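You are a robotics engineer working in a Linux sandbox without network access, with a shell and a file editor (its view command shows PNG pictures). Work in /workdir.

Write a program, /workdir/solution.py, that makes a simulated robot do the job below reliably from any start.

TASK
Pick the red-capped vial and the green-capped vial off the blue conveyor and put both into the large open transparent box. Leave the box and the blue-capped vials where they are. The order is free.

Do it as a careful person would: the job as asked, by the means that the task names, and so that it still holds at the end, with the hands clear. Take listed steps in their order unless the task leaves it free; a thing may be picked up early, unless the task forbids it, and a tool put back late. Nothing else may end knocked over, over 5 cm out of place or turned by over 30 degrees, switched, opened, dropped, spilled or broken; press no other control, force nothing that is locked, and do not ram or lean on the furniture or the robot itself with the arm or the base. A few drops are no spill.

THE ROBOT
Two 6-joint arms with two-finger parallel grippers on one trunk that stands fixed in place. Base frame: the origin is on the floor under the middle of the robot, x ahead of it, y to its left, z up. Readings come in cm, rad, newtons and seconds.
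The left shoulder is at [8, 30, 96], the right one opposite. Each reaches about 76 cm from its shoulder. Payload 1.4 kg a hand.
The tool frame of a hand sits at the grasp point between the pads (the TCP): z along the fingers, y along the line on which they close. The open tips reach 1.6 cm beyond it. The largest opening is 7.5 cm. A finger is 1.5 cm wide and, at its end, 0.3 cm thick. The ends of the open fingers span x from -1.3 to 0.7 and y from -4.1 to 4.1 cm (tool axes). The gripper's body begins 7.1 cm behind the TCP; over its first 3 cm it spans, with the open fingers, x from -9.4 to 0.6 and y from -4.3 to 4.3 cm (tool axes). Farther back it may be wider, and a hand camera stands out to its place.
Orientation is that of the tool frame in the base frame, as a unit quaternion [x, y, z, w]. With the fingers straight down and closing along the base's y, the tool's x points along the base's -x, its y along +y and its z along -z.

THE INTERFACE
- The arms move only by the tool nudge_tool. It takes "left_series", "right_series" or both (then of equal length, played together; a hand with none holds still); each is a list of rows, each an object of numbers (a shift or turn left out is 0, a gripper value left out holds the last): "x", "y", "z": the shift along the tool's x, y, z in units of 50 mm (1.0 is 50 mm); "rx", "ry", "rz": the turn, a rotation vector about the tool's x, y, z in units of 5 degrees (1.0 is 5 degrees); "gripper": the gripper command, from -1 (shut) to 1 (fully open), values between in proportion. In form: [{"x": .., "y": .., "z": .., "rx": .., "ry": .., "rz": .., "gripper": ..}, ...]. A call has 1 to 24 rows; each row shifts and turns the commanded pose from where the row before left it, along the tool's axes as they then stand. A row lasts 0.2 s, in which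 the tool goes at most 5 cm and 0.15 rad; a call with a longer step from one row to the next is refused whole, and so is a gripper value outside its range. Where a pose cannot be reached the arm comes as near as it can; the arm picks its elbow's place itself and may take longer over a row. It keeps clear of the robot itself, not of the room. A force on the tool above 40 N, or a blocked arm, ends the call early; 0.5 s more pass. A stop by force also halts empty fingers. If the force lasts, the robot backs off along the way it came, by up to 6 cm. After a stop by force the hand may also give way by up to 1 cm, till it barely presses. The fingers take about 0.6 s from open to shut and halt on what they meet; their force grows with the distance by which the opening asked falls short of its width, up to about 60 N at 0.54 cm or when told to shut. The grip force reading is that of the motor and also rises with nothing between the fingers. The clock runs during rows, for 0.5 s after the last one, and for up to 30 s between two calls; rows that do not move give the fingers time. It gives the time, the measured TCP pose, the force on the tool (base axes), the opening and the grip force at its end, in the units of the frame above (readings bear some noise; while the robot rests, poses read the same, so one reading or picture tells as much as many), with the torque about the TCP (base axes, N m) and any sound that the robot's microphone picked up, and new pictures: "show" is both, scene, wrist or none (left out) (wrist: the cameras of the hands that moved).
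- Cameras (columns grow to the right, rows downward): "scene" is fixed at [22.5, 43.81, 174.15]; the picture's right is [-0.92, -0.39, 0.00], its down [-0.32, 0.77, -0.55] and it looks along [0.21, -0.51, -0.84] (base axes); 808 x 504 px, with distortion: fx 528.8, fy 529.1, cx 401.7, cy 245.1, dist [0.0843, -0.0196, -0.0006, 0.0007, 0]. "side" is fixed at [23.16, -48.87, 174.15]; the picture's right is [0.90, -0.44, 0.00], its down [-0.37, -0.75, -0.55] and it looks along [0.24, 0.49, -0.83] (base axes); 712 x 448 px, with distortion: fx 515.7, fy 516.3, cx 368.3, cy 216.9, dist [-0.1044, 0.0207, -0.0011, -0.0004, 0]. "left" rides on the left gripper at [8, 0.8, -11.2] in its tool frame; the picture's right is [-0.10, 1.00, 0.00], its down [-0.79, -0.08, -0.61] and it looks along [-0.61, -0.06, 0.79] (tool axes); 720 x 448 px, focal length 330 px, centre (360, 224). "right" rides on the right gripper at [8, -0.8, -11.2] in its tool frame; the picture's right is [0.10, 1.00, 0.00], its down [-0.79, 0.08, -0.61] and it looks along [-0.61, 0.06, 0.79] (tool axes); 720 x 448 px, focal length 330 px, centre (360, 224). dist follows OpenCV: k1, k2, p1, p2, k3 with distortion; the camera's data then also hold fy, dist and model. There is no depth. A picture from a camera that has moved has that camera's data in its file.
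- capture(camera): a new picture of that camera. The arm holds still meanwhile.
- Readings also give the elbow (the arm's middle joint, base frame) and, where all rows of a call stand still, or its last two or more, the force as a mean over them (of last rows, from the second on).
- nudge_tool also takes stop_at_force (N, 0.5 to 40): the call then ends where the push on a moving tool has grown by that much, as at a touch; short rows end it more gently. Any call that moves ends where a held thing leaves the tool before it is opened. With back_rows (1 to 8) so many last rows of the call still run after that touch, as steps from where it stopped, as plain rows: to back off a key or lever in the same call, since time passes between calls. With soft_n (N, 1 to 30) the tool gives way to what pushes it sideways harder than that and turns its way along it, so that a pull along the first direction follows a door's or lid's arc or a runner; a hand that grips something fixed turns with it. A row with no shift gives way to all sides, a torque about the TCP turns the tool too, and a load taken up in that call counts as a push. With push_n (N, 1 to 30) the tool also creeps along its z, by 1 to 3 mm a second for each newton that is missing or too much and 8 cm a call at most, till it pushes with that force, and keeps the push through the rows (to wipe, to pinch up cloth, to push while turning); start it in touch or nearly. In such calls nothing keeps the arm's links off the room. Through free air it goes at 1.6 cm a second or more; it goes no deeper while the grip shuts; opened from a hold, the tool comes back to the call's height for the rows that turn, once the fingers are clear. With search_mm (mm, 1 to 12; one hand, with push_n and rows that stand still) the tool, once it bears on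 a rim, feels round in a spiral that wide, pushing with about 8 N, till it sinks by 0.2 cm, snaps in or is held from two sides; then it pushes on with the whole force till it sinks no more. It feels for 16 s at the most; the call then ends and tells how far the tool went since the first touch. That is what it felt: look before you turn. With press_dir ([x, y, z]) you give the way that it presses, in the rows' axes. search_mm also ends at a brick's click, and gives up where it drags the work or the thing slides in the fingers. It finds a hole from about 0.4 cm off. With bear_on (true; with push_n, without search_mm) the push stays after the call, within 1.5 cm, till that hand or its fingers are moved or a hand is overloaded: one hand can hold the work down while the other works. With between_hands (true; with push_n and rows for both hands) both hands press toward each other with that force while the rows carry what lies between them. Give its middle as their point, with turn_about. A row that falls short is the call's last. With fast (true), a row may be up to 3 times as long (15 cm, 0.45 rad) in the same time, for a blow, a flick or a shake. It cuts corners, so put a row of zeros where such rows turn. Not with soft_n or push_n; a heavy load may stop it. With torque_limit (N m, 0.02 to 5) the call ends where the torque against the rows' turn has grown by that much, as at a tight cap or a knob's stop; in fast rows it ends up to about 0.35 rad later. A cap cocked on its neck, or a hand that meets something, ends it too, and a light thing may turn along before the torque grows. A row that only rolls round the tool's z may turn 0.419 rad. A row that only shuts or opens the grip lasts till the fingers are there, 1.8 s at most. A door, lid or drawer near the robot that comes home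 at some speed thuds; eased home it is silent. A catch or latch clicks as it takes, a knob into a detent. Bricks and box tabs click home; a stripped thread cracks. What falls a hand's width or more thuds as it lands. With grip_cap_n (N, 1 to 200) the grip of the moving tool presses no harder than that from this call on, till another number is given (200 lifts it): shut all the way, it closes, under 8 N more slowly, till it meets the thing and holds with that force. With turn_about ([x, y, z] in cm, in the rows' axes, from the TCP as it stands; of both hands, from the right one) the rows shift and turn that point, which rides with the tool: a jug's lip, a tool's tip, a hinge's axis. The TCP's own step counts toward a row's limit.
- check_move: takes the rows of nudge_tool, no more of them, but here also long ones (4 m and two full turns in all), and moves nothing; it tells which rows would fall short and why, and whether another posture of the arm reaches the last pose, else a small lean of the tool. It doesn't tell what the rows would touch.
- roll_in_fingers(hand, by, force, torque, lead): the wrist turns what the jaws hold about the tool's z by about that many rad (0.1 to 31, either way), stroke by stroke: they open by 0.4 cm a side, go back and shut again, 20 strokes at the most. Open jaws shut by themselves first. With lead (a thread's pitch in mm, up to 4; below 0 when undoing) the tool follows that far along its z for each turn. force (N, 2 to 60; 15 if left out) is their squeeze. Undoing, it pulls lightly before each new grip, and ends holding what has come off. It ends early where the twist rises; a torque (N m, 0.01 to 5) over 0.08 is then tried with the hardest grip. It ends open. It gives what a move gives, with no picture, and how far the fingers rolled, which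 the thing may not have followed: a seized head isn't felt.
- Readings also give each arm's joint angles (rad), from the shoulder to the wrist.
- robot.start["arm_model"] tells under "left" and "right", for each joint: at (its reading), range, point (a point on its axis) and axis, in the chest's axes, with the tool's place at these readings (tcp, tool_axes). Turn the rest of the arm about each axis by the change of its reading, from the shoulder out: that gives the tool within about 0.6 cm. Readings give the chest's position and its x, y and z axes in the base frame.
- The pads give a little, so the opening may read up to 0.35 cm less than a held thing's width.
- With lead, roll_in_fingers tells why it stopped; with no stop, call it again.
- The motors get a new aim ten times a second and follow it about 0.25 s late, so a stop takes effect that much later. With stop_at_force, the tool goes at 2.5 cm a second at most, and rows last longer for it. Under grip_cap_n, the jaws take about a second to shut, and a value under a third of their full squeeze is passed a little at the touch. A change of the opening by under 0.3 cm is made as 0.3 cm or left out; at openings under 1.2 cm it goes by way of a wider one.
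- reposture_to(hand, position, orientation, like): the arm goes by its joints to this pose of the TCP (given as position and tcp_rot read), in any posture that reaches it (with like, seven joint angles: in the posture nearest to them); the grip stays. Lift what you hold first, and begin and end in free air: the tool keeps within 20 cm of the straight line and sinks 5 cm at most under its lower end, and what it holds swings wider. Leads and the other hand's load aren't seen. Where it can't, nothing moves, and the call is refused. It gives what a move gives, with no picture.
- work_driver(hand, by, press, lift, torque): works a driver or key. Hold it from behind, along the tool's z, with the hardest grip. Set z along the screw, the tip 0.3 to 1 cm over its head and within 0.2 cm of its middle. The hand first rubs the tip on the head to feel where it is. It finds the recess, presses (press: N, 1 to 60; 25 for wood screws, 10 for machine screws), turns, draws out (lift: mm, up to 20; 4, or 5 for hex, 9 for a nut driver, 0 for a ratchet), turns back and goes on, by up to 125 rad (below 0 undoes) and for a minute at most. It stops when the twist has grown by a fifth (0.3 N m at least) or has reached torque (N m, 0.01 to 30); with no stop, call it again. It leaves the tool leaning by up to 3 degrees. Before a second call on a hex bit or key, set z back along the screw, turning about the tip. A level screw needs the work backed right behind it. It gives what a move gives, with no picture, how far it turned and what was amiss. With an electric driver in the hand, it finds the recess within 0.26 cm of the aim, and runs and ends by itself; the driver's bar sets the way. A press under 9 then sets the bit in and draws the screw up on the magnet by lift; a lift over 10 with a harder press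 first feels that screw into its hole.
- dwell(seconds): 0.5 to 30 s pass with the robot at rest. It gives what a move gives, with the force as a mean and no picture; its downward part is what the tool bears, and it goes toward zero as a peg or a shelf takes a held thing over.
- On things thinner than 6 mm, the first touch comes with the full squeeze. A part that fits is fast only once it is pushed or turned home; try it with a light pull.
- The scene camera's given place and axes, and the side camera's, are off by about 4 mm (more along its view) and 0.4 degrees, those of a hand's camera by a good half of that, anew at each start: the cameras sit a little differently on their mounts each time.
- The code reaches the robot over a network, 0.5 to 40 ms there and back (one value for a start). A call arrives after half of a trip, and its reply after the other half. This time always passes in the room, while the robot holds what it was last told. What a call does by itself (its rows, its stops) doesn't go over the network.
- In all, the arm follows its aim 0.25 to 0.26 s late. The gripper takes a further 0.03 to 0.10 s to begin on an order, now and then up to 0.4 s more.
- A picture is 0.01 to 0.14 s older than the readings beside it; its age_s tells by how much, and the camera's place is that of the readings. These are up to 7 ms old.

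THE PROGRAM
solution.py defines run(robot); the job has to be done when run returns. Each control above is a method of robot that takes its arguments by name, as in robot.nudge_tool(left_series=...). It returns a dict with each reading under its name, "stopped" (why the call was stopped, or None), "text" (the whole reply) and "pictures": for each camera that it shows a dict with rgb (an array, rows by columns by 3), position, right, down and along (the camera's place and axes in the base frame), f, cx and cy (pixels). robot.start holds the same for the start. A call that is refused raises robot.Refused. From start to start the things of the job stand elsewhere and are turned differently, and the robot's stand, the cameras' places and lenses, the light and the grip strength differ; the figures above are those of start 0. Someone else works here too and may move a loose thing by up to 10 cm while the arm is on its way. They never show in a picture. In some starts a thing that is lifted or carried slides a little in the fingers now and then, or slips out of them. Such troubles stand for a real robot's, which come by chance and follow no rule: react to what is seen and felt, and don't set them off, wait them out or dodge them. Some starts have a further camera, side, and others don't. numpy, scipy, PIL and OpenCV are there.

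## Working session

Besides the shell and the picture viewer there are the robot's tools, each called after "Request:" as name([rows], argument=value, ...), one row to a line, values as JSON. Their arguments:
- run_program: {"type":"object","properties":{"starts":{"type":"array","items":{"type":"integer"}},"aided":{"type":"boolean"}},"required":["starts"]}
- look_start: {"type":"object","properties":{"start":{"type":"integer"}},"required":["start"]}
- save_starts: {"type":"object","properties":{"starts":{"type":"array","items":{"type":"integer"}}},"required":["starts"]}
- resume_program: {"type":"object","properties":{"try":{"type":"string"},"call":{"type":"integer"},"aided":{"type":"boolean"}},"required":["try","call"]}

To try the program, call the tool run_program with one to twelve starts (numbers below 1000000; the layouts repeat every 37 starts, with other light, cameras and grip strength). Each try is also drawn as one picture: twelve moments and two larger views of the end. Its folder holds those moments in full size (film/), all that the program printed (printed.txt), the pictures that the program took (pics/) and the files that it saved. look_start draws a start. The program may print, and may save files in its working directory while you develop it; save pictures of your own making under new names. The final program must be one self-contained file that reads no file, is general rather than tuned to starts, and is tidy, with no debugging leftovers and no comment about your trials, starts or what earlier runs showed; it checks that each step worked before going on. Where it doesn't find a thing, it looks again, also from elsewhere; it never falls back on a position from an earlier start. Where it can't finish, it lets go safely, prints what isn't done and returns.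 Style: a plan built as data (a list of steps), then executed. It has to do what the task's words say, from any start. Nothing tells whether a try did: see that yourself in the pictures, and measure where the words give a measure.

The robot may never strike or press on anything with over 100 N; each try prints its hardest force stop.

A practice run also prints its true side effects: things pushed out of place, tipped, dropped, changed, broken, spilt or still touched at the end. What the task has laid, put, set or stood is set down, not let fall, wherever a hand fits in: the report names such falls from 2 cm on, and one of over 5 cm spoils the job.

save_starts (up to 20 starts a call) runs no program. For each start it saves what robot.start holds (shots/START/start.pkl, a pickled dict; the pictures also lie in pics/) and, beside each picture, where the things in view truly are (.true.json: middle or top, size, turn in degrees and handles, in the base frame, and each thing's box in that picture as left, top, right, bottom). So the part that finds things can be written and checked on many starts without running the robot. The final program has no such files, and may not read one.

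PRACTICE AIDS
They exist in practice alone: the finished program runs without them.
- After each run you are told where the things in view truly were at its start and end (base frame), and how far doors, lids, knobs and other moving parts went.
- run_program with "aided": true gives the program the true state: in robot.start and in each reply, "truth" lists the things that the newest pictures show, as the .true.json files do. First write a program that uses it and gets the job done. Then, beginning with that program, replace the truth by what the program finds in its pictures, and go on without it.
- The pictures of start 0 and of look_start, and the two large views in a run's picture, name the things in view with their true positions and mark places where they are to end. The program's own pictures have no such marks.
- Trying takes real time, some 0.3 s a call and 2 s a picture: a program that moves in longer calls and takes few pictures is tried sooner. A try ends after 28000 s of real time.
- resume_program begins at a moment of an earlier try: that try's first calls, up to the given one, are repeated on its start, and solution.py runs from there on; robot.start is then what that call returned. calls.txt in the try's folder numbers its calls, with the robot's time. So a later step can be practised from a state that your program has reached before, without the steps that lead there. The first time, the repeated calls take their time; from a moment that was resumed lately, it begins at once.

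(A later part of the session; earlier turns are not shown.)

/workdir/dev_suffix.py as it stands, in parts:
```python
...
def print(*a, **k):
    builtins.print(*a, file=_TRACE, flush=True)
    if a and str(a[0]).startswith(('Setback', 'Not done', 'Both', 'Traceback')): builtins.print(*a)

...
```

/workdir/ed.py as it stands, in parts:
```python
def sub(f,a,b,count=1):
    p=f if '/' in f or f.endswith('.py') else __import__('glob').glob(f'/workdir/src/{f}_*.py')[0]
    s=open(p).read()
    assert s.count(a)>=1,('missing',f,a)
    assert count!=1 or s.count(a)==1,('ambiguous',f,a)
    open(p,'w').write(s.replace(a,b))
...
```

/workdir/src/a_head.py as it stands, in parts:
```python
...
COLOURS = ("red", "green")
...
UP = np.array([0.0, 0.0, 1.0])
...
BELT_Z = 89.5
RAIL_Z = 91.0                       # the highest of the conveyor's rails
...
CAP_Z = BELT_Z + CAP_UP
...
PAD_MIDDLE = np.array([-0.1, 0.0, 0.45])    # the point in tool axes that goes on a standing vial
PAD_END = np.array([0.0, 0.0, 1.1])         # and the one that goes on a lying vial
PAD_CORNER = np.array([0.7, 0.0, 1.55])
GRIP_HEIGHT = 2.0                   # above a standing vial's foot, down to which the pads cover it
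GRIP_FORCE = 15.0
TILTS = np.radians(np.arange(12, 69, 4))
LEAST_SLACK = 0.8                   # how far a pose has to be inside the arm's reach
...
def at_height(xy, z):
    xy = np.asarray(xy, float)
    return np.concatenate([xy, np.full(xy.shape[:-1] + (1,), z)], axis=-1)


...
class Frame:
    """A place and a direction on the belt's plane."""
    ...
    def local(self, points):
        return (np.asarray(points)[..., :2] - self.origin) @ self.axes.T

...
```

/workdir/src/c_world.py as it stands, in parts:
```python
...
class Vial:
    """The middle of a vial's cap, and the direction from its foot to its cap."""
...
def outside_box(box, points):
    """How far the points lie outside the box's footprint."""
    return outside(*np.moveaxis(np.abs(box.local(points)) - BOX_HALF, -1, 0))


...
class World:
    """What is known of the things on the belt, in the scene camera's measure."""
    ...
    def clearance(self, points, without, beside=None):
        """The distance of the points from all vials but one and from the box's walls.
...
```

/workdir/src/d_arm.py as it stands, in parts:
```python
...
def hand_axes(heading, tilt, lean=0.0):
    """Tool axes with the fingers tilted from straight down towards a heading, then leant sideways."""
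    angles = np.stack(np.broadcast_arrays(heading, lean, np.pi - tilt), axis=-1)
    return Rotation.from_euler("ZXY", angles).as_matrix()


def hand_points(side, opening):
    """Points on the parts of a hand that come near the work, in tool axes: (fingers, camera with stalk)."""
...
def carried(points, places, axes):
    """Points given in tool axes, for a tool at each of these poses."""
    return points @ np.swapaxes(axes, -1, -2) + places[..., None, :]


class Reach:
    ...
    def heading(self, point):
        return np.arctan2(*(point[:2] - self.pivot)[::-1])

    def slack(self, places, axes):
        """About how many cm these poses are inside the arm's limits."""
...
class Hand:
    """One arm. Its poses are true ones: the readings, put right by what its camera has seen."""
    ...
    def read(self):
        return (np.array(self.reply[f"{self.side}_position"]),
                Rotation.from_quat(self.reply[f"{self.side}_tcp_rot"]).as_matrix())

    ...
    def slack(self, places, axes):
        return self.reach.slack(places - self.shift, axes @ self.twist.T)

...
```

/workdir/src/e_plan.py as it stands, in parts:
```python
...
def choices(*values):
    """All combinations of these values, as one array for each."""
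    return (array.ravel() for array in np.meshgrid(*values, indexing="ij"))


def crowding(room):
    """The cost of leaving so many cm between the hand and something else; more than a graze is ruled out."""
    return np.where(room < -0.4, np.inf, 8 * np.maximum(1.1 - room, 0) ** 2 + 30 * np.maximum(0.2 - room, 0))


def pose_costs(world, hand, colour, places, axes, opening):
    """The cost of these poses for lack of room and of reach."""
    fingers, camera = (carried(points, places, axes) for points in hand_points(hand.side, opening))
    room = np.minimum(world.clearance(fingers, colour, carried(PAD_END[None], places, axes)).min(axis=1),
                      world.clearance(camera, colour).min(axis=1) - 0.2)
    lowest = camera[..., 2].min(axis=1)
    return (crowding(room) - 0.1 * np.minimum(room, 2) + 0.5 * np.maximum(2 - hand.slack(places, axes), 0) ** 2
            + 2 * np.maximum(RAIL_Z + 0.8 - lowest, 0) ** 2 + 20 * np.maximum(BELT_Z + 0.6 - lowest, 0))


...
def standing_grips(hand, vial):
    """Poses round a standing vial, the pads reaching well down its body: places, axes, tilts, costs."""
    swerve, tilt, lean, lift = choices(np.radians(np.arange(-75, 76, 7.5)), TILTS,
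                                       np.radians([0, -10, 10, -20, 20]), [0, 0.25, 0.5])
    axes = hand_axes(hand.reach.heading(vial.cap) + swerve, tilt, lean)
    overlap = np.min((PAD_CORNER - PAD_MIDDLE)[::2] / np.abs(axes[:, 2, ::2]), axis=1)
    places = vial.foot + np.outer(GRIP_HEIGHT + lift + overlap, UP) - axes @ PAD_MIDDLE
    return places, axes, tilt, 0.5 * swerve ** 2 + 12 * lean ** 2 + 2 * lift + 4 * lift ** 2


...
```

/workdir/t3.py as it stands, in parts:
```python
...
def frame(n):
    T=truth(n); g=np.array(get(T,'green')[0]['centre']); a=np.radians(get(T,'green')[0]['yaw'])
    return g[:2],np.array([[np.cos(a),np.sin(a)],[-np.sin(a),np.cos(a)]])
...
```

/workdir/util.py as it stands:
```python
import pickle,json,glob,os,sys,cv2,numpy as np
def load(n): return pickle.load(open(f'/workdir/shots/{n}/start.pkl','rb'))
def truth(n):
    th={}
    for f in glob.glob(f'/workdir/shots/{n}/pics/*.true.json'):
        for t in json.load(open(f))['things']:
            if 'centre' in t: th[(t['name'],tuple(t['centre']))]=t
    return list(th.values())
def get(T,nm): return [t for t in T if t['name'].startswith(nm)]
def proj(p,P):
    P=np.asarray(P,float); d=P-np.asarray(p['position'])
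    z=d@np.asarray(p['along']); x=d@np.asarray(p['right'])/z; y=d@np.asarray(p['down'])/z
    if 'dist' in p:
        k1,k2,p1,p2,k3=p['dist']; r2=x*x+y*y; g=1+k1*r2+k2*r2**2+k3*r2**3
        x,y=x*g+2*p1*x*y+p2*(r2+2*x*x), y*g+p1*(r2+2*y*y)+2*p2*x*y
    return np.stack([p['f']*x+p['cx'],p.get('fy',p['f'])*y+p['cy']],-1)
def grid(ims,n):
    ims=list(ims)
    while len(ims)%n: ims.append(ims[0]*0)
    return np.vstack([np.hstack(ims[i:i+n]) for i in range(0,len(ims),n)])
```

```bash
cd /workdir; for r in 008 009 010 011 014; do python a9.py $r; done 2>&1 | sort | cut -c1-160 | awk 'NR<=6 || $1>91.7' | head -70; python e8.py 1 15 21 36
```

```text
91.16 010_start58      red   t47 l -0 z1.35 w 1.47 F 16
91.16 014_start89      red   t51 l -0 z1.18 w 1.47 F 14
91.18 014_start149     green t57 l -0 z1.02 w 1.46 F 11
91.24 008_start28      green t52 l  0 z1.11 w 1.43 F 16
91.24 009_start28      green t52 l -0 z1.11 w 1.46 F 15
91.24 010_start52      green t55 l -0 z1.25 w 1.47 F 11
91.72 008_start17      green t44 l  0 z1.02 w 1.38 F 13
91.72 010_start126     red   t53 l  1 z0.87 w 1.44 F 13
91.72 010_start95      green t49 l 20 z1.14 w 1.38 F 14
91.72 011_start63      red   t37 l  0 z1.47 w 1.46 F 14
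91.74 009_start77      red   t52 l -0 z0.94 w 1.45 F 14
91.74 010_start38      red   t53 l  0 z0.92 w 1.42 F 13
91.74 014_start132     red   t44 l -0 z1.10 w 1.48 F 15
91.78 008_start32      green t56 l-10 z0.93 w 1.44 F 15
91.78 011_start62      red   t45 l  0 z1.16 w 1.45 F 14
91.80 008_start28      red   t44 l  0 z1.18 w 1.43 F 14
91.82 011_start62      green t52 l 10 z0.85 w 1.40 F 12
91.84 010_start126     green t60 l  0 z0.94 w 1.40 F 14
91.86 008_start21      red   t48 l  0 z0.96 w 1.46 F 14
91.86 009_start1012    green t51 l 10 z1.15 w 1.46 F 14
91.86 011_start66      red   t44 l  0 z1.10 w 1.45 F 15
91.88 010_start58      green t52 l 20 z1.14 w 1.43 F 13
91.88 014_start58      green t51 l 20 z1.24 w 1.41 F 14
91.90 014_start169     green t55 l 20 z0.84 w 0.00 F 0
91.92 009_start2013    red   t56 l 10 z1.11 w 1.41 F 13
91.96 008_start16      green t56 l-10 z1.01 w 1.42 F 15
91.96 014_start38      green t56 l-10 z1.07 w 1.39 F 14
91.98 008_start36      green t56 l-10 z0.82 w 1.44 F 13
92.00 010_start75      green t53 l 11 z0.67 w 1.44 F 13
92.06 014_start169     green t50 l 21 z1.14 w 0.00 F 0
92.10 014_start132     green t48 l 20 z1.23 w 1.41 F 14
92.14 014_start75      green t60 l  0 z0.91 w 1.40 F 14
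92.18 010_start38      green t58 l -1 z0.50 w 1.48 F 9
92.28 008_start21      green t51 l 20 z1.14 w 1.39 F 12
92.60 009_start40018   green t48 l 20 z0.90 w 1.43 F 14
92.72 009_start126     green t60 l-10 z0.91 w 0.00 F 0
92.74 009_start2013    green t56 l 20 z0.77 w 0.00 F 4
92.76 009_start2013    green t60 l-21 z0.67 w 1.44 F 13
 1 | r sw  38 t 56 l-10 o2.3 c 12.4 > sw  13 t 56 l  0 o2.8 c -0.0 | r sw  -8 t 52 l  0 o3.8 c -0.2 > sw  22 t 52 l  0 o2.8 c -0.0 4s
15 | r sw  23 t 56 l-10 o2.3 c  9.5 > sw  10 t 56 l  0 o2.8 c -0.0 | l sw -53 t 52 l 10 o3.8 c  1.5 > sw -24 t 52 l  0 o2.8 c  4.0 3s
21 | r sw  38 t 56 l-10 o2.3 c 17.2 > sw  12 t 52 l  0 o2.8 c  0.2 | r sw   0 t 40 l  0 o3.8 c -0.2 > sw  10 t 40 l  0 o2.8 c -0.0 6s
36 | r sw -23 t 52 l 20 o3.8 c  2.4 > sw  10 t 52 l  0 o2.8 c -0.1 | r sw   0 t 52 l -0 o3.8 c -0.2 > sw  14 t 52 l  0 o2.8 c  0.0 7s
```

```bash
cd /workdir; cat > e13.py <<'E'
# most room at the tight layouts, fingers open and shut
from util import *
exec(''.join(open(f'src/{f}.py').read() for f in ['a_head','b_view','c_world','d_arm','e_plan']))
from t3 import frame
np.set_printoptions(linewidth=200,suppress=True,precision=2)
BL=np.load('blues.npy'); BL=BL[BL[:,0]>5]
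class Rb: pass
rng=np.random.default_rng(0)
for n in [1,15,21,36]:
    r=Rb(); r.start=load(n); T=truth(n); g,A=frame(n%37); w=World(); w.blues=at_height(BL@A+g,CAP_Z)
    b=get(T,'transp')[0]; w.box=Frame(*b['centre'][:2],np.radians(b['yaw']))
    for c in COLOURS: w.vials[c]=Vial(at_height(get(T,c)[0]['centre'][:2],CAP_Z),UP)
    h=Hand(r,'right'); v=w.vials['green']; print(n,'vial',v.cap,'to box',outside_box(w.box,v.cap), 'local',w.box.local(v.cap),'heading',np.degrees(h.reach.heading(v.cap)),'yaw',b['yaw'])
    for sw in range(-60,76,15):
        out='   sw %3d'%sw
        for l in (-10,0,10):
            t=np.radians(np.arange(30,80,1.0))
            ax=hand_axes(h.reach.heading(v.cap)+np.radians(sw),t,np.radians(l)); PM=PAD_MIDDLE
            ov=np.min((PAD_CORNER-PM)[::2]/np.abs(ax[:,2,::2]),axis=1)
            pl=v.foot+np.outer(GRIP_HEIGHT+.4+ov,UP)-ax@PM
            s=h.slack(pl,ax); k=np.nonzero(s>0.8)[0][:1]
            if not len(k): out+=' | '+' '*44; continue
            pl,ax,t=pl[k],ax[k],t[k]
            rs=[]
            for op in (1.5,2.3,3.0):
                f,c=(carried(p,pl,ax) for p in hand_points('right',op))
                rs.append(w.clearance(f,'green',carried(PAD_END[None],pl,ax)).min())
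            out+=' | t%2.0f %5.2f %5.2f %5.2f cam %5.2f low %4.1f'%(np.degrees(t[0]),*rs,w.clearance(c,'green').min()-0.2,c[...,2].min())
        print(out)
E
python e13.py
```

```text
1 vial [ 72.1  -19.8   93.04] to box 2.695385382108638 local [-10.7    2.77] heading 8.770908400855985 yaw 132.0
   sw -60 |                                              |                                              |                                             
   sw -45 | t74 -2.25 -2.31 -2.38 cam -0.38 low 86.3 | t69 -1.39 -1.47 -1.54 cam -0.45 low 87.6 | t62 -0.96 -0.98 -0.92 cam -0.44 low 89.3
   sw -30 | t63 -1.60 -1.70 -1.76 cam  2.10 low 89.4 | t58 -0.89 -0.89 -1.03 cam  2.78 low 90.8 | t53 -0.51 -0.62 -0.56 cam  3.13 low 92.0
   sw -15 | t56 -1.13 -1.20 -1.26 cam  4.82 low 91.4 | t54 -0.61 -0.88 -1.07 cam  5.51 low 92.0 | t51 -0.41 -0.50 -0.44 cam  6.18 low 92.5
   sw   0 | t52 -0.85 -0.92 -1.11 cam  6.81 low 92.6 | t52 -0.46 -0.69 -0.95 cam  7.38 low 92.6 | t52 -0.16 -0.49 -0.50 cam  7.85 low 92.3
   sw  15 | t51 -0.32 -0.45 -0.78 cam  8.12 low 92.8 | t54 -0.15 -0.30 -0.64 cam  8.48 low 92.0 | t56 -0.02 -0.14 -0.45 cam  8.76 low 91.1
   sw  30 | t54  0.36  0.01 -0.09 cam  8.87 low 92.0 | t58  0.70  0.30 -0.02 cam  9.16 low 90.8 | t63  0.83  0.44  0.10 cam  9.46 low 89.1
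   sw  45 | t62  0.77  0.55  0.23 cam  9.71 low 89.6 | t69  1.33  0.98  0.64 cam 10.15 low 87.6 | t74  1.33  0.94  0.61 cam 10.51 low 86.0
   sw  60 |                                              |                                              |                                             
   sw  75 |                                              |                                              |                                             
15 vial [ 72.1  -12.7   93.04] to box 3.536991314423524 local [11.54 -2.14] heading 14.666736002953048 yaw -47.0
   sw -60 |                                              |                                              |                                             
   sw -45 | t79 -2.53 -2.53 -2.60 cam -0.44 low 85.0 | t74 -1.59 -1.64 -1.74 cam -0.33 low 86.3 | t67 -0.95 -0.97 -0.96 cam -0.32 low 87.9
   sw -30 | t67 -1.64 -1.74 -1.80 cam  2.30 low 88.2 | t63 -0.89 -0.92 -1.10 cam  2.88 low 89.3 | t58 -0.50 -0.44 -0.38 cam  3.34 low 90.5
   sw -15 | t59 -1.01 -1.08 -1.17 cam  4.88 low 90.5 | t57 -0.47 -0.77 -0.82 cam  5.47 low 91.1 | t55 -0.23 -0.23 -0.17 cam  6.06 low 91.4
   sw   0 | t55 -0.68 -0.75 -0.89 cam  6.70 low 91.7 | t56 -0.30 -0.41 -0.72 cam  7.16 low 91.4 | t55  0.21 -0.14 -0.17 cam  7.61 low 91.4
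   sw  15 | t55 -0.01 -0.10 -0.33 cam  7.87 low 91.7 | t57  0.14  0.03 -0.14 cam  8.19 low 91.1 | t59  0.45  0.16  0.08 cam  8.48 low 90.2
   sw  30 | t58  1.05  0.70  0.45 cam  8.75 low 90.8 | t63  1.48  1.10  0.78 cam  9.18 low 89.3 | t66  1.65  1.28  0.96 cam  9.54 low 88.2
   sw  45 | t67  1.83  1.46  1.16 cam 10.02 low 88.2 | t74  2.18  1.80  1.46 cam 10.56 low 86.3 | t79  2.11  1.74  1.41 cam 10.50 low 84.7
   sw  60 |                                              |                                              |                                             
   sw  75 |                                              |                                              |                                             
21 vial [ 72.1  -19.8   93.04] to box 2.8895650384083833 local [10.89 -2.41] heading 8.763748043728759 yaw -38.0
   sw -60 |                                              |                                              |                                             
   sw -45 | t74 -2.09 -2.16 -2.22 cam -0.38 low 86.3 | t69 -1.39 -1.39 -1.39 cam -0.13 low 87.6 | t61 -0.86 -0.93 -0.99 cam  0.00 low 89.6
   sw -30 | t63 -1.34 -1.41 -1.48 cam -0.10 low 89.4 | t58 -0.89 -0.89 -0.89 cam  0.44 low 90.8 | t53 -0.41 -0.35 -0.45 cam  0.44 low 92.0
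   sw -15 | t56 -1.13 -1.20 -1.26 cam  2.94 low 91.4 | t53 -0.53 -0.65 -0.83 cam  3.63 low 92.3 | t51 -0.28 -0.49 -0.44 cam  3.94 low 92.5
   sw   0 | t52 -0.85 -0.92 -1.00 cam  5.36 low 92.6 | t52 -0.46 -0.63 -0.89 cam  5.96 low 92.6 | t52 -0.17 -0.46 -0.50 cam  6.45 low 92.3
   sw  15 | t51 -0.77 -0.84 -0.90 cam  7.02 low 92.8 | t53 -0.53 -0.53 -0.70 cam  7.48 low 92.3 | t56 -0.37 -0.30 -0.55 cam  7.82 low 91.1
   sw  30 | t53 -0.27 -0.42 -0.50 cam  8.11 low 92.3 | t58 -0.06 -0.25 -0.33 cam  8.39 low 90.8 | t63  0.11 -0.11 -0.19 cam  8.63 low 89.1
   sw  45 | t62  0.45  0.27  0.01 cam  8.91 low 89.6 | t69  0.86  0.53  0.37 cam  9.30 low 87.6 | t74  1.14  0.78  0.44 cam  9.62 low 86.0
   sw  60 |                                              |                                              |                                             
   sw  75 |                                              |                                              |                                             
36 vial [ 72.1  -12.7   93.04] to box 5.930003589374984 local [-13.93   1.48] heading 14.666736002953048 yaw 135.0
   sw -60 |                                              |                                              |                                             
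   sw -45 | t79 -1.98 -1.98 -1.98 cam -0.39 low 85.0 | t74 -1.15 -1.15 -1.15 cam -0.43 low 86.3 | t67 -0.22 -0.22 -0.22 cam -0.37 low 87.9
   sw -30 | t67 -1.08 -1.08 -1.23 cam  1.41 low 88.2 | t63 -0.17 -0.17 -0.28 cam  1.93 low 89.3 | t58  0.62  0.57  0.58 cam  2.25 low 90.5
   sw -15 | t59 -0.30 -0.37 -0.43 cam  4.01 low 90.5 | t57  0.43  0.15  0.05 cam  4.61 low 91.1 | t55  1.08  0.95  0.90 cam  5.15 low 91.4
   sw   0 | t55  0.15  0.05 -0.01 cam  5.96 low 91.7 | t56  0.74  0.60  0.36 cam  6.42 low 91.4 | t55  1.53  1.32  1.14 cam  6.85 low 91.4
   sw  15 | t55  0.46  0.46  0.33 cam  7.37 low 91.7 | t57  1.15  1.15  0.90 cam  7.89 low 91.1 | t59  1.80  1.80  1.55 cam  8.37 low 90.2
   sw  30 | t58  2.18  2.18  2.09 cam  8.91 low 90.8 | t63  2.55  2.55  2.44 cam  9.54 low 89.3 | t67  2.93  2.93  2.75 cam 10.05 low 87.9
   sw  45 | t67  3.77  3.42  3.13 cam 10.76 low 88.2 | t74  4.47  4.10  3.78 cam 11.46 low 86.3 | t79  4.53  4.15  3.81 cam 11.23 low 84.7
   sw  60 |                                              |                                              |                                             
   sw  75 |                                              |                                              |                                             
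```

```bash
cd /workdir; cat ed.py build.py; python - <<'E'
from ed import *
sub('e','''    swerve, tilt, lean, lift = choices(np.radians(np.arange(-75, 76, 7.5)), TILTS,
                                       np.radians([0, -10, 10, -20, 20]), [0, 0.25, 0.5])''','''    swerve, tilt, lean, lift = choices(np.radians(np.arange(-75, 76, 5)), TILTS,
                                       np.radians([0, -10, 10]), [0, 0.2, 0.4])''')
sub('e','''    lowest = camera[..., 2].min(axis=1)
    return (crowding(room) - 0.1 * np.minimum(room, 2) + 0.5 * np.maximum(2 - hand.slack(places, axes), 0) ** 2
            + 2 * np.maximum(RAIL_Z + 0.8 - lowest, 0) ** 2 + 20 * np.maximum(BELT_Z + 0.6 - lowest, 0))''','''    lowest = camera[..., 2].min(axis=1)
    return (crowding(room) - 0.1 * np.minimum(room, 2) + 0.5 * np.maximum(2 - hand.slack(places, axes), 0) ** 2
            + 2 * np.maximum(RAIL_Z + 0.8 - lowest, 0) ** 2 + crowding(lowest - BELT_Z))''')
E
python e8.py 1 15 21 36 5 16 32; python e8.py lying 0 2 3 4 5 6 7 8 9
```

```text
def sub(f,a,b,count=1):
    p=f if '/' in f or f.endswith('.py') else __import__('glob').glob(f'/workdir/src/{f}_*.py')[0]
    s=open(p).read()
    assert s.count(a)>=1,('missing',f,a)
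    assert count!=1 or s.count(a)==1,('ambiguous',f,a)
    open(p,'w').write(s.replace(a,b))
def between(f,a,b,new):
    p=__import__('glob').glob(f'/workdir/src/{f}_*.py')[0]
    s=open(p).read(); assert s.count(a)==1,(a,s.count(a)); i=s.index(a); j=s.index(b,i+len(a)) if b else len(s)
    open(p,'w').write(s[:i]+new+s[j:])
import sys,glob
src=''.join(open(f).read() for f in sorted(glob.glob('/workdir/src/*.py')))
if 'final' not in sys.argv:
    src+=open('/workdir/dev_suffix.py').read().replace('#OPTIONS','\n'.join(a for a in sys.argv[1:] if '=' in a))
open('/workdir/solution.py','w').write(src)
compile(src,'solution.py','exec')
print(len(src.splitlines()),'lines')
 1 | r sw  30 t 60 l  0 o2.3 c 15.0 > sw  11 t 56 l  0 o2.8 c  0.2 | r sw  -5 t 52 l  0 o3.8 c -0.2 > sw  14 t 56 l  0 o2.8 c  0.7 3s
15 | r sw  25 t 56 l-10 o2.3 c  8.7 > sw  10 t 56 l  0 o2.8 c -0.1 | l sw -50 t 52 l 10 o3.8 c  1.4 > sw -24 t 52 l  0 o2.8 c  4.0 2s
21 | r sw  40 t 60 l-10 o2.3 c 19.5 > sw  14 t 56 l  0 o2.8 c  0.2 | r sw   0 t 48 l  0 o3.8 c -0.2 > sw  10 t 48 l  0 o2.8 c -0.1 4s
36 | r sw  25 t 56 l-10 o3.8 c  2.2 > sw  10 t 52 l  0 o2.8 c  0.2 | r sw   0 t 52 l -0 o3.8 c -0.2 > sw  14 t 52 l  0 o2.8 c  0.0 6s
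 5 | r sw  50 t 48 l  0 o2.9 c  1.6 > sw  10 t 48 l  0 o2.8 c -0.1 | r sw   0 t 28 l  0 o3.8 c -0.2 > sw   2 t 28 l  0 o2.8 c -0.2 6s
16 | r sw  35 t 56 l  0 o2.9 c  1.7 > sw  11 t 56 l -0 o2.8 c  0.0 | r sw   0 t 48 l  0 o3.8 c -0.2 > sw   3 t 48 l  0 o2.8 c -0.1 6s
32 | r sw   0 t 52 l 10 o3.8 c  1.0 > sw  13 t 52 l -0 o2.8 c -0.1 | l sw -20 t 52 l  0 o3.8 c -0.1 > sw -12 t 56 l  0 o2.8 c  1.7 3s
 0 | r sw  35 t 36 l  0 o3.2 c  0.1 > sw  12 t 36 l  0 o2.8 c -0.1 | r sw -36 t 40 l -0 o3.2 c  0.0 > sw  20 t 36 l  0 o2.8 c  0.4 10s
 2 | r sw  21 t 48 l  0 o4.0 c  1.4 > sw  25 t 40 l  0 o2.8 c  1.3 | r sw -54 t 48 l  0 o4.0 c  0.8 > sw  21 t 40 l  0 o2.8 c  2.3 5s
 3 | r sw  29 t 48 l  0 o6.0 c  3.0 > sw  -1 t 36 l  0 o5.0 c  0.3 | r sw  13 t 48 l -0 o4.0 c  0.8 > sw  -8 t 40 l  0 o2.8 c  4.8 5s
 4 | r sw  21 t 48 l  0 o5.2 c  5.2 > sw  13 t 36 l  0 o5.0 c -0.1 | r sw  10 t 32 l  0 o4.0 c -0.2 > sw  33 t 32 l  0 o2.8 c  0.1 5s
 5 | r sw  38 t 36 l  0 o3.2 c  1.2 > sw  13 t 36 l  0 o2.8 c -0.1 | r sw -49 t 28 l  0 o4.0 c  0.2 > sw   9 t 28 l  0 o2.8 c -0.1 7s
 6 | r sw -26 t 48 l  0 o6.0 c  3.6 > sw  11 t 36 l  0 o5.0 c -0.2 | l sw -69 t 48 l  0 o3.2 c  1.0 > sw -35 t 44 l  0 o2.8 c  0.9 7s
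 7 | r sw -10 t 44 l  0 o2.5 c  8.5 > sw  14 t 40 l  0 o2.8 c  0.2 | l sw -33 t 32 l  0 o2.5 c  2.6 > sw -13 t 36 l  0 o2.8 c  0.9 3s
 8 | r sw  31 t 52 l  0 o4.0 c  4.2 > sw -37 t 44 l  0 o2.8 c  2.0 | r sw -28 t 56 l  0 o6.0 c 37.2 > sw  27 t 36 l  0 o5.0 c  9.4 5s
 9 | r sw  13 t 52 l  0 o6.0 c  6.0 > sw  -1 t 48 l  0 o5.0 c  1.1 | l sw -49 t 48 l -0 o4.0 c  0.2 > sw -47 t 44 l  0 o2.8 c  0.8 7s
```

```bash
cd /workdir; python - <<'E'
from ed import *
sub('a','TILTS = np.radians(np.arange(12, 69, 4))','TILTS = np.radians(np.r_[12:44:4, 44:69:2])     # finer where the edge of the reach sets the tilt')
E
python e8.py 1 15 21 36 5 16 32 0 2; python e8.py lying 0 2 3 
```

```text
 1 | r sw  30 t 58 l  0 o2.3 c 11.2 > sw  13 t 56 l  0 o2.8 c  0.1 | r sw  -5 t 52 l  0 o3.8 c -0.2 > sw  22 t 52 l  0 o2.8 c -0.0 5s
15 | r sw  30 t 58 l-10 o2.9 c  8.5 > sw  10 t 56 l  0 o2.8 c -0.0 | l sw   5 t 48 l  0 o2.9 c  1.5 > sw -24 t 52 l  0 o2.8 c  3.6 3s
21 | r sw  40 t 58 l-10 o2.3 c 15.9 > sw  23 t 56 l  0 o2.8 c  0.2 | r sw  -0 t 52 l  0 o3.8 c -0.2 > sw  14 t 52 l  0 o2.8 c  0.2 8s
36 | r sw  25 t 56 l-10 o3.8 c  2.2 > sw  10 t 52 l  0 o2.8 c  0.2 | r sw   0 t 52 l -0 o3.8 c -0.2 > sw  14 t 52 l  0 o2.8 c  0.0 8s
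 5 | r sw  50 t 48 l  0 o2.9 c  1.6 > sw  10 t 48 l  0 o2.8 c -0.1 | r sw   0 t 28 l  0 o3.8 c -0.2 > sw   2 t 28 l  0 o2.8 c -0.2 9s
16 | r sw  35 t 54 l  0 o2.9 c  0.6 > sw  12 t 52 l  0 o2.8 c -0.1 | r sw   0 t 44 l  0 o3.8 c -0.2 > sw  21 t 44 l  0 o2.8 c -0.1 10s
32 | r sw  30 t 54 l-10 o3.8 c  0.8 > sw  10 t 52 l -0 o2.8 c -0.0 | r sw -10 t 48 l  0 o2.9 c  1.9 > sw  14 t 48 l  0 o2.8 c -0.1 5s
 0 | r sw   5 t 36 l  0 o3.8 c -0.2 > sw   2 t 36 l  0 o2.8 c -0.2 | l sw   0 t 48 l  0 o3.8 c -0.2 > sw  -1 t 48 l  0 o2.8 c -0.1 10s
 2 | r sw  25 t 52 l  0 o3.8 c -0.0 > sw  14 t 52 l  0 o2.8 c -0.1 | r sw  -5 t 40 l  0 o3.8 c -0.2 > sw   9 t 40 l  0 o2.8 c -0.1 7s
 0 | r sw  35 t 36 l  0 o3.2 c  0.1 > sw  12 t 36 l  0 o2.8 c -0.1 | r sw -36 t 40 l -0 o3.2 c  0.0 > sw  20 t 36 l  0 o2.8 c  0.4 13s
 2 | r sw  21 t 48 l  0 o4.0 c  1.4 > sw  25 t 40 l  0 o2.8 c  1.3 | r sw -53 t 46 l  0 o4.0 c  1.1 > sw  21 t 40 l  0 o2.8 c  1.8 6s
 3 | r sw  29 t 48 l  0 o6.0 c  3.0 > sw  -1 t 36 l  0 o5.0 c  0.3 | r sw  21 t 50 l  0 o4.0 c  1.2 > sw  -8 t 44 l  0 o2.8 c  3.9 6s
```

```bash
cd /workdir; python build.py
```

```text
1346 lines
```

Request:
run_program(starts=[169,206,243,280,186,223,260,163,200], aided=true)

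```text
start 169: the program ran to its end; ended at 186 s after 123 calls; force stops 0; side effects: none; picture: runs/015_start169/film.png
truly, at the start (base frame, cm): red-capped vial middle [56.4, 3.7, 91.4], turned 101.0 degrees; transparent box top [65.0, -11.2, 89.8], turned -38.0 degrees; green-capped vial middle [72.1, -19.8, 91.2], turned 45.0 degrees; blue-capped vial middle [63.7, 11.7, 91.4], turned -10.0 degrees; transparent box middle [65.0, -11.2, 92.3], turned -38.0 degrees; blue-capped vial middle [67.9, 14.6, 91.4], turned -109.0 degrees; blue-capped vial middle [67.5, 10.0, 91.4], turned 130.0 degrees; flip-off cap middle [72.1, -19.8, 93.1], turned 45.0 degrees; blue-capped vial middle [70.7, 12.7, 91.4], turned -13.0 degrees; blue-capped vial middle [68.8, 6.7, 91.4], turned 64.0 degrees; blue-capped vial middle [73.4, 10.8, 91.4], turned 179.0 degrees; blue-capped vial middle [71.8, 4.5, 91.4], turned -64.0 degrees; blue-capped vial middle [74.8, 7.8, 91.4], turned -147.0 degrees; blue-capped vial middle [70.9, -1.2, 91.4], turned -149.0 degrees; box of nitrile gloves middle [60.8, -67.9, 89.3], turned 45.0 degrees; blue-capped vial middle [73.9, -3.1, 91.4], turned -36.0 degrees
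truly, at the end (base frame, cm): red-capped vial middle [64.9, -9.8, 91.8], turned 85.0 degrees; transparent box top [64.9, -10.9, 89.8], turned -39.0 degrees; green-capped vial middle [68.8, -11.5, 91.6], turned 32.0 degrees; blue-capped vial middle [63.7, 11.7, 91.4], turned -10.0 degrees; blue-capped vial middle [67.9, 14.6, 91.4], turned -109.0 degrees; blue-capped vial middle [67.5, 10.0, 91.4], turned 130.0 degrees; transparent box middle [64.9, -10.9, 92.3], turned -39.0 degrees; blue-capped vial middle [70.7, 12.7, 91.4], turned -13.0 degrees; flip-off cap middle [68.8, -11.5, 93.5], turned 32.0 degrees; blue-capped vial middle [68.8, 6.7, 91.4], turned 64.0 degrees; blue-capped vial middle [73.4, 10.8, 91.4], turned 179.0 degrees; blue-capped vial middle [71.8, 4.5, 91.4], turned -64.0 degrees; blue-capped vial middle [74.8, 7.8, 91.4], turned -147.0 degrees; blue-capped vial middle [70.9, -1.2, 91.4], turned -149.0 degrees; box of nitrile gloves middle [60.8, -67.9, 89.3], turned 45.0 degrees
Both vials are in the box.

start 206: the program ran to its end; ended at 263 s after 165 calls; force stops 0; side effects: none; picture: runs/015_start206/film.png
truly, at the start (base frame, cm): red-capped vial middle [56.4, 3.7, 91.4], turned 101.0 degrees; transparent box top [65.0, -11.2, 89.8], turned -38.0 degrees; green-capped vial middle [72.1, -19.8, 91.2], turned 45.0 degrees; blue-capped vial middle [63.7, 11.7, 91.4], turned -10.0 degrees; transparent box middle [65.0, -11.2, 92.3], turned -38.0 degrees; blue-capped vial middle [67.9, 14.6, 91.4], turned -109.0 degrees; flip-off cap middle [72.1, -19.8, 93.1], turned 45.0 degrees; blue-capped vial middle [67.5, 10.0, 91.4], turned 130.0 degrees; blue-capped vial middle [70.7, 12.7, 91.4], turned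 -13.0 degrees; blue-capped vial middle [68.8, 6.7, 91.4], turned 64.0 degrees; blue-capped vial middle [73.4, 10.8, 91.4], turned 179.0 degrees; blue-capped vial middle [71.8, 4.5, 91.4], turned -64.0 degrees; blue-capped vial middle [74.8, 7.8, 91.4], turned -147.0 degrees; blue-capped vial middle [70.9, -1.2, 91.4], turned -149.0 degrees; box of nitrile gloves middle [60.8, -67.9, 89.3], turned 45.0 degrees; blue-capped vial middle [73.9, -3.1, 91.4], turned -36.0 degrees
truly, at the end (base frame, cm): red-capped vial middle [64.2, -8.9, 91.8], turned 68.0 degrees; transparent box top [64.4, -10.8, 89.8], turned -40.0 degrees; green-capped vial middle [67.3, -10.0, 91.6], turned 37.0 degrees; blue-capped vial middle [63.7, 11.7, 91.4], turned -10.0 degrees; transparent box middle [64.4, -10.8, 92.3], turned -40.0 degrees; blue-capped vial middle [67.9, 14.6, 91.4], turned -109.0 degrees; flip-off cap middle [67.3, -10.0, 93.5], turned 37.0 degrees; blue-capped vial middle [67.5, 10.0, 91.4], turned 130.0 degrees; blue-capped vial middle [70.7, 12.7, 91.4], turned -13.0 degrees; blue-capped vial middle [68.8, 6.7, 91.4], turned 64.0 degrees; blue-capped vial middle [73.4, 10.8, 91.4], turned 179.0 degrees; blue-capped vial middle [71.8, 4.5, 91.4], turned -64.0 degrees; blue-capped vial middle [74.8, 7.8, 91.4], turned -147.0 degrees; blue-capped vial middle [70.9, -1.2, 91.4], turned -149.0 degrees; box of nitrile gloves middle [60.8, -67.9, 89.3], turned 45.0 degrees; blue-capped vial middle [73.9, -3.1, 91.4], turned -36.0 degrees
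Setback: the fingers did not get round the green vial.
Both vials are in the box.

start 243: the program ran to its end; ended at 189 s after 130 calls; force stops 0; side effects: none; picture: runs/015_start243/film.png
truly, at the start (base frame, cm): red-capped vial middle [56.4, 3.7, 91.4], turned 101.0 degrees; transparent box top [65.0, -11.2, 89.8], turned -38.0 degrees; green-capped vial middle [72.1, -19.8, 91.2], turned 45.0 degrees; blue-capped vial middle [63.7, 11.7, 91.4], turned -10.0 degrees; transparent box middle [65.0, -11.2, 92.3], turned -38.0 degrees; blue-capped vial middle [67.9, 14.6, 91.4], turned -109.0 degrees; flip-off cap middle [72.1, -19.8, 93.1], turned 45.0 degrees; blue-capped vial middle [67.5, 10.0, 91.4], turned 130.0 degrees; blue-capped vial middle [70.7, 12.7, 91.4], turned -13.0 degrees; blue-capped vial middle [68.8, 6.7, 91.4], turned 64.0 degrees; blue-capped vial middle [73.4, 10.8, 91.4], turned 179.0 degrees; blue-capped vial middle [71.8, 4.5, 91.4], turned -64.0 degrees; blue-capped vial middle [74.8, 7.8, 91.4], turned -147.0 degrees; blue-capped vial middle [70.9, -1.2, 91.4], turned -149.0 degrees; box of nitrile gloves middle [60.8, -67.9, 89.3], turned 45.0 degrees; blue-capped vial middle [73.9, -3.1, 91.4], turned -36.0 degrees
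truly, at the end (base frame, cm): red-capped vial middle [65.9, -9.2, 91.8], turned 96.0 degrees; transparent box top [64.9, -10.9, 89.8], turned -39.0 degrees; green-capped vial middle [69.2, -11.5, 91.6], turned 33.0 degrees; blue-capped vial middle [63.7, 11.7, 91.4], turned -10.0 degrees; blue-capped vial middle [67.9, 14.6, 91.4], turned -109.0 degrees; transparent box middle [64.9, -10.9, 92.3], turned -39.0 degrees; blue-capped vial middle [67.5, 10.0, 91.4], turned 130.0 degrees; flip-off cap middle [69.2, -11.4, 93.5], turned 33.0 degrees; blue-capped vial middle [70.7, 12.7, 91.4], turned -13.0 degrees; blue-capped vial middle [68.8, 6.7, 91.4], turned 64.0 degrees; blue-capped vial middle [73.4, 10.8, 91.4], turned 179.0 degrees; blue-capped vial middle [71.8, 4.5, 91.4], turned -64.0 degrees; blue-capped vial middle [74.8, 7.8, 91.4], turned -147.0 degrees; blue-capped vial middle [70.9, -1.2, 91.4], turned -149.0 degrees; blue-capped vial middle [73.9, -3.1, 91.4], turned -36.0 degrees; box of nitrile gloves middle [60.8, -67.9, 89.3], turned 45.0 degrees
Both vials are in the box.

start 280: the program ran to its end; ended at 193 s after 127 calls; force stops 0; side effects: none; picture: runs/015_start280/film.png
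truly, at the start (base frame, cm): red-capped vial middle [56.4, 3.7, 91.4], turned 101.0 degrees; transparent box top [65.0, -11.2, 89.8], turned -38.0 degrees; green-capped vial middle [72.1, -19.8, 91.2], turned 45.0 degrees; blue-capped vial middle [63.7, 11.7, 91.4], turned -10.0 degrees; transparent box middle [65.0, -11.2, 92.3], turned -38.0 degrees; blue-capped vial middle [67.9, 14.6, 91.4], turned -109.0 degrees; flip-off cap middle [72.1, -19.8, 93.1], turned 45.0 degrees; blue-capped vial middle [67.5, 10.0, 91.4], turned 130.0 degrees; blue-capped vial middle [70.7, 12.7, 91.4], turned -13.0 degrees; blue-capped vial middle [68.8, 6.7, 91.4], turned 64.0 degrees; blue-capped vial middle [73.4, 10.8, 91.4], turned 179.0 degrees; blue-capped vial middle [71.8, 4.5, 91.4], turned -64.0 degrees; blue-capped vial middle [74.8, 7.8, 91.4], turned -147.0 degrees; blue-capped vial middle [70.9, -1.2, 91.4], turned -149.0 degrees; blue-capped vial middle [73.9, -3.1, 91.4], turned -36.0 degrees; box of nitrile gloves middle [60.8, -67.9, 89.3], turned 45.0 degrees
truly, at the end (base frame, cm): red-capped vial middle [68.8, -11.5, 91.8], turned 95.0 degrees; transparent box top [64.9, -10.9, 89.8], turned -38.0 degrees; green-capped vial middle [64.9, -8.7, 91.6], turned 40.0 degrees; blue-capped vial middle [63.7, 11.7, 91.4], turned -10.0 degrees; blue-capped vial middle [67.9, 14.6, 91.4], turned -109.0 degrees; transparent box middle [64.9, -10.9, 92.3], turned -38.0 degrees; flip-off cap middle [64.9, -8.7, 93.5], turned 40.0 degrees; blue-capped vial middle [67.5, 10.0, 91.4], turned 130.0 degrees; blue-capped vial middle [70.7, 12.7, 91.4], turned -13.0 degrees; blue-capped vial middle [68.8, 6.7, 91.4], turned 64.0 degrees; blue-capped vial middle [73.4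, 10.8, 91.4], turned 179.0 degrees; blue-capped vial middle [71.8, 4.5, 91.4], turned -64.0 degrees; blue-capped vial middle [74.8, 7.8, 91.4], turned -147.0 degrees; blue-capped vial middle [70.9, -1.2, 91.4], turned -149.0 degrees; blue-capped vial middle [73.9, -3.1, 91.4], turned -36.0 degrees; box of nitrile gloves middle [60.8, -67.9, 89.3], turned 45.0 degrees
Both vials are in the box.

start 186: the program ran to its end; ended at 202 s after 146 calls; force stops 0; side effects: none; picture: runs/015_start186/film.png
truly, at the start (base frame, cm): red-capped vial middle [61.9, 2.3, 91.4], turned 147.0 degrees; transparent box top [67.0, -10.0, 89.8], turned 132.0 degrees; green-capped vial middle [72.1, -19.8, 91.2], turned 45.0 degrees; blue-capped vial middle [63.7, 11.7, 91.4], turned -10.0 degrees; blue-capped vial middle [67.9, 14.6, 91.4], turned -109.0 degrees; transparent box middle [67.0, -10.0, 92.3], turned 132.0 degrees; flip-off cap middle [72.1, -19.8, 93.1], turned 45.0 degrees; blue-capped vial middle [67.5, 10.0, 91.4], turned 130.0 degrees; blue-capped vial middle [70.7, 12.7, 91.4], turned -13.0 degrees; blue-capped vial middle [68.8, 6.7, 91.4], turned 64.0 degrees; blue-capped vial middle [73.4, 10.8, 91.4], turned 179.0 degrees; blue-capped vial middle [71.8, 4.5, 91.4], turned -64.0 degrees; blue-capped vial middle [74.8, 7.8, 91.4], turned -147.0 degrees; blue-capped vial middle [70.9, -1.2, 91.4], turned -149.0 degrees; box of nitrile gloves middle [60.8, -67.9, 89.3], turned 45.0 degrees; blue-capped vial middle [73.9, -3.1, 91.4], turned -36.0 degrees
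truly, at the end (base frame, cm): red-capped vial middle [66.9, -8.2, 91.8], turned 141.0 degrees; transparent box top [67.0, -9.9, 89.8], turned 132.0 degrees; green-capped vial middle [71.0, -11.3, 91.6], turned 36.0 degrees; blue-capped vial middle [63.7, 11.7, 91.4], turned -10.0 degrees; blue-capped vial middle [67.9, 14.6, 91.4], turned -109.0 degrees; transparent box middle [67.0, -9.9, 92.3], turned 132.0 degrees; blue-capped vial middle [67.5, 10.0, 91.4], turned 130.0 degrees; blue-capped vial middle [70.7, 12.7, 91.4], turned -13.0 degrees; flip-off cap middle [71.0, -11.3, 93.5], turned 36.0 degrees; blue-capped vial middle [68.8, 6.7, 91.4], turned 64.0 degrees; blue-capped vial middle [73.4, 10.8, 91.4], turned 179.0 degrees; blue-capped vial middle [71.8, 4.5, 91.4], turned -64.0 degrees; blue-capped vial middle [74.8, 7.8, 91.4], turned -147.0 degrees; blue-capped vial middle [70.9, -1.2, 91.4], turned -149.0 degrees; blue-capped vial middle [73.9, -3.1, 91.4], turned -36.0 degrees; blue-capped vial middle [76.6, -5.5, 91.4], turned 105.0 degrees
Both vials are in the box.

start 223: the program ran to its end; ended at 189 s after 135 calls; force stops 0; side effects: none; picture: runs/015_start223/film.png
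truly, at the start (base frame, cm): red-capped vial middle [61.9, 2.3, 91.4], turned 147.0 degrees; transparent box top [67.0, -10.0, 89.8], turned 132.0 degrees; green-capped vial middle [72.1, -19.8, 91.2], turned 45.0 degrees; blue-capped vial middle [63.7, 11.7, 91.4], turned -10.0 degrees; blue-capped vial middle [67.9, 14.6, 91.4], turned -109.0 degrees; transparent box middle [67.0, -10.0, 92.3], turned 132.0 degrees; flip-off cap middle [72.1, -19.8, 93.1], turned 45.0 degrees; blue-capped vial middle [67.5, 10.0, 91.4], turned 130.0 degrees; blue-capped vial middle [70.7, 12.7, 91.4], turned -13.0 degrees; blue-capped vial middle [68.8, 6.7, 91.4], turned 64.0 degrees; blue-capped vial middle [73.4, 10.8, 91.4], turned 179.0 degrees; blue-capped vial middle [71.8, 4.5, 91.4], turned -64.0 degrees; blue-capped vial middle [74.8, 7.8, 91.4], turned -147.0 degrees; blue-capped vial middle [70.9, -1.2, 91.4], turned -149.0 degrees; box of nitrile gloves middle [60.8, -67.9, 89.3], turned 45.0 degrees; blue-capped vial middle [73.9, -3.1, 91.4], turned -36.0 degrees
truly, at the end (base frame, cm): red-capped vial middle [68.1, -8.4, 91.8], turned 153.0 degrees; transparent box top [66.9, -9.9, 89.8], turned 132.0 degrees; green-capped vial middle [70.5, -11.2, 91.6], turned 36.0 degrees; blue-capped vial middle [63.7, 11.7, 91.4], turned -10.0 degrees; blue-capped vial middle [67.9, 14.6, 91.4], turned -109.0 degrees; transparent box middle [66.9, -9.9, 92.3], turned 132.0 degrees; blue-capped vial middle [67.5, 10.0, 91.4], turned 130.0 degrees; blue-capped vial middle [70.7, 12.7, 91.4], turned -13.0 degrees; flip-off cap middle [70.5, -11.2, 93.5], turned 36.0 degrees; blue-capped vial middle [68.8, 6.7, 91.4], turned 64.0 degrees; blue-capped vial middle [73.4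, 10.8, 91.4], turned 179.0 degrees; blue-capped vial middle [71.8, 4.5, 91.4], turned -64.0 degrees; blue-capped vial middle [74.8, 7.8, 91.4], turned -147.0 degrees; blue-capped vial middle [70.9, -1.2, 91.4], turned -149.0 degrees; blue-capped vial middle [73.9, -3.1, 91.4], turned -36.0 degrees; blue-capped vial middle [76.6, -5.5, 91.4], turned 105.0 degrees
Both vials are in the box.

start 260: the program ran to its end; ended at 178 s after 125 calls; force stops 0; side effects: none; picture: runs/015_start260/film.png
truly, at the start (base frame, cm): red-capped vial middle [61.9, 2.3, 91.4], turned 147.0 degrees; transparent box top [67.0, -10.0, 89.8], turned 132.0 degrees; green-capped vial middle [72.1, -19.8, 91.2], turned 45.0 degrees; blue-capped vial middle [63.7, 11.7, 91.4], turned -10.0 degrees; blue-capped vial middle [67.9, 14.6, 91.4], turned -109.0 degrees; transparent box middle [67.0, -10.0, 92.3], turned 132.0 degrees; flip-off cap middle [72.1, -19.8, 93.1], turned 45.0 degrees; blue-capped vial middle [67.5, 10.0, 91.4], turned 130.0 degrees; blue-capped vial middle [70.7, 12.7, 91.4], turned -13.0 degrees; blue-capped vial middle [68.8, 6.7, 91.4], turned 64.0 degrees; blue-capped vial middle [73.4, 10.8, 91.4], turned 179.0 degrees; blue-capped vial middle [71.8, 4.5, 91.4], turned -64.0 degrees; blue-capped vial middle [74.8, 7.8, 91.4], turned -147.0 degrees; blue-capped vial middle [70.9, -1.2, 91.4], turned -149.0 degrees; box of nitrile gloves middle [60.8, -67.9, 89.3], turned 45.0 degrees; blue-capped vial middle [73.9, -3.1, 91.4], turned -36.0 degrees
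truly, at the end (base frame, cm): red-capped vial middle [66.8, -8.2, 91.8], turned 153.0 degrees; transparent box top [66.9, -9.9, 89.8], turned 132.0 degrees; green-capped vial middle [70.9, -11.0, 91.6], turned 32.0 degrees; blue-capped vial middle [63.7, 11.7, 91.4], turned -10.0 degrees; blue-capped vial middle [67.9, 14.6, 91.4], turned -109.0 degrees; blue-capped vial middle [67.5, 10.0, 91.4], turned 130.0 degrees; transparent box middle [66.9, -9.9, 92.3], turned 132.0 degrees; blue-capped vial middle [70.7, 12.7, 91.4], turned -13.0 degrees; flip-off cap middle [70.9, -11.0, 93.5], turned 32.0 degrees; blue-capped vial middle [68.8, 6.7, 91.4], turned 64.0 degrees; blue-capped vial middle [73.4, 10.8, 91.4], turned 179.0 degrees; blue-capped vial middle [71.8, 4.5, 91.4], turned -64.0 degrees; blue-capped vial middle [74.8, 7.8, 91.4], turned -147.0 degrees; blue-capped vial middle [70.9, -1.2, 91.4], turned -149.0 degrees; blue-capped vial middle [73.9, -3.1, 91.4], turned -36.0 degrees; blue-capped vial middle [76.6, -5.5, 91.4], turned 105.0 degrees
Both vials are in the box.

start 163: the program ran to its end; ended at 193 s after 137 calls; force stops 0; side effects: none; picture: runs/015_start163/film.png
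truly, at the start (base frame, cm): red-capped vial middle [65.2, 9.3, 91.4], turned 133.0 degrees; transparent box top [65.8, -2.8, 89.8], turned -47.0 degrees; green-capped vial middle [72.1, -12.7, 91.2], turned 45.0 degrees; blue-capped vial middle [63.7, 18.8, 91.4], turned -10.0 degrees; blue-capped vial middle [67.9, 21.7, 91.4], turned -109.0 degrees; blue-capped vial middle [67.5, 17.1, 91.4], turned 130.0 degrees; blue-capped vial middle [70.7, 19.8, 91.4], turned -13.0 degrees; blue-capped vial middle [68.8, 13.8, 91.4], turned 64.0 degrees; blue-capped vial middle [73.4, 17.9, 91.4], turned 179.0 degrees; flip-off cap middle [72.1, -12.7, 93.1], turned 45.0 degrees; blue-capped vial middle [71.8, 11.6, 91.4], turned -64.0 degrees; box of nitrile gloves middle [60.8, -60.8, 89.3], turned 45.0 degrees; transparent box middle [65.8, -2.8, 92.3], turned -47.0 degrees; blue-capped vial middle [74.8, 14.8, 91.4], turned -147.0 degrees; blue-capped vial middle [70.9, 5.9, 91.4], turned -149.0 degrees; blue-capped vial middle [75.2, 9.1, 91.4], turned 78.0 degrees
truly, at the end (base frame, cm): red-capped vial middle [66.5, -2.0, 91.8], turned 117.0 degrees; transparent box top [65.8, -2.8, 89.8], turned -47.0 degrees; green-capped vial middle [63.7, 1.0, 91.6], turned 51.0 degrees; blue-capped vial middle [63.7, 18.8, 91.4], turned -10.0 degrees; blue-capped vial middle [67.9, 21.7, 91.4], turned -109.0 degrees; blue-capped vial middle [67.5, 17.1, 91.4], turned 130.0 degrees; blue-capped vial middle [70.7, 19.8, 91.4], turned -13.0 degrees; blue-capped vial middle [68.8, 13.8, 91.4], turned 64.0 degrees; blue-capped vial middle [73.4, 17.9, 91.4], turned 179.0 degrees; flip-off cap middle [63.7, 1.0, 93.5], turned 51.0 degrees; blue-capped vial middle [71.8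, 11.6, 91.4], turned -64.0 degrees; transparent box middle [65.8, -2.8, 92.3], turned -47.0 degrees; box of nitrile gloves middle [60.8, -60.8, 89.3], turned 45.0 degrees; blue-capped vial middle [74.8, 14.8, 91.4], turned -147.0 degrees; blue-capped vial middle [70.9, 5.9, 91.4], turned -149.0 degrees; blue-capped vial middle [75.2, 9.1, 91.4], turned 78.0 degrees
Both vials are in the box.

start 200: the program ran to its end; ended at 197 s after 135 calls; force stops 0; side effects: none; picture: runs/015_start200/film.png
truly, at the start (base frame, cm): red-capped vial middle [65.2, 9.3, 91.4], turned 133.0 degrees; transparent box top [65.8, -2.8, 89.8], turned -47.0 degrees; green-capped vial middle [72.1, -12.7, 91.2], turned 45.0 degrees; blue-capped vial middle [63.7, 18.8, 91.4], turned -10.0 degrees; blue-capped vial middle [67.9, 21.7, 91.4], turned -109.0 degrees; blue-capped vial middle [67.5, 17.1, 91.4], turned 130.0 degrees; blue-capped vial middle [70.7, 19.8, 91.4], turned -13.0 degrees; blue-capped vial middle [68.8, 13.8, 91.4], turned 64.0 degrees; blue-capped vial middle [73.4, 17.9, 91.4], turned 179.0 degrees; blue-capped vial middle [71.8, 11.6, 91.4], turned -64.0 degrees; flip-off cap middle [72.1, -12.7, 93.1], turned 45.0 degrees; box of nitrile gloves middle [60.8, -60.8, 89.3], turned 45.0 degrees; transparent box middle [65.8, -2.8, 92.3], turned -47.0 degrees; blue-capped vial middle [74.8, 14.8, 91.4], turned -147.0 degrees; blue-capped vial middle [70.9, 5.9, 91.4], turned -149.0 degrees; blue-capped vial middle [75.2, 9.1, 91.4], turned 78.0 degrees
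truly, at the end (base frame, cm): red-capped vial middle [66.7, -1.9, 91.8], turned 161.0 degrees; transparent box top [66.0, -2.8, 89.8], turned -47.0 degrees; green-capped vial middle [63.8, -0.9, 91.6], turned 49.0 degrees; blue-capped vial middle [63.7, 18.8, 91.4], turned -10.0 degrees; blue-capped vial middle [67.9, 21.7, 91.4], turned -109.0 degrees; blue-capped vial middle [67.5, 17.1, 91.4], turned 130.0 degrees; blue-capped vial middle [70.7, 19.8, 91.4], turned -13.0 degrees; blue-capped vial middle [68.8, 13.8, 91.4], turned 64.0 degrees; blue-capped vial middle [73.4, 17.9, 91.4], turned 179.0 degrees; flip-off cap middle [63.8, -0.9, 93.5], turned 49.0 degrees; blue-capped vial middle [71.8, 11.6, 91.4], turned -64.0 degrees; transparent box middle [66.0, -2.8, 92.3], turned -47.0 degrees; box of nitrile gloves middle [60.8, -60.8, 89.3], turned 45.0 degrees; blue-capped vial middle [74.8, 14.8, 91.4], turned -147.0 degrees; blue-capped vial middle [70.9, 5.9, 91.4], turned -149.0 degrees; blue-capped vial middle [75.2, 9.1, 91.4], turned 78.0 degrees
Both vials are in the box.
```

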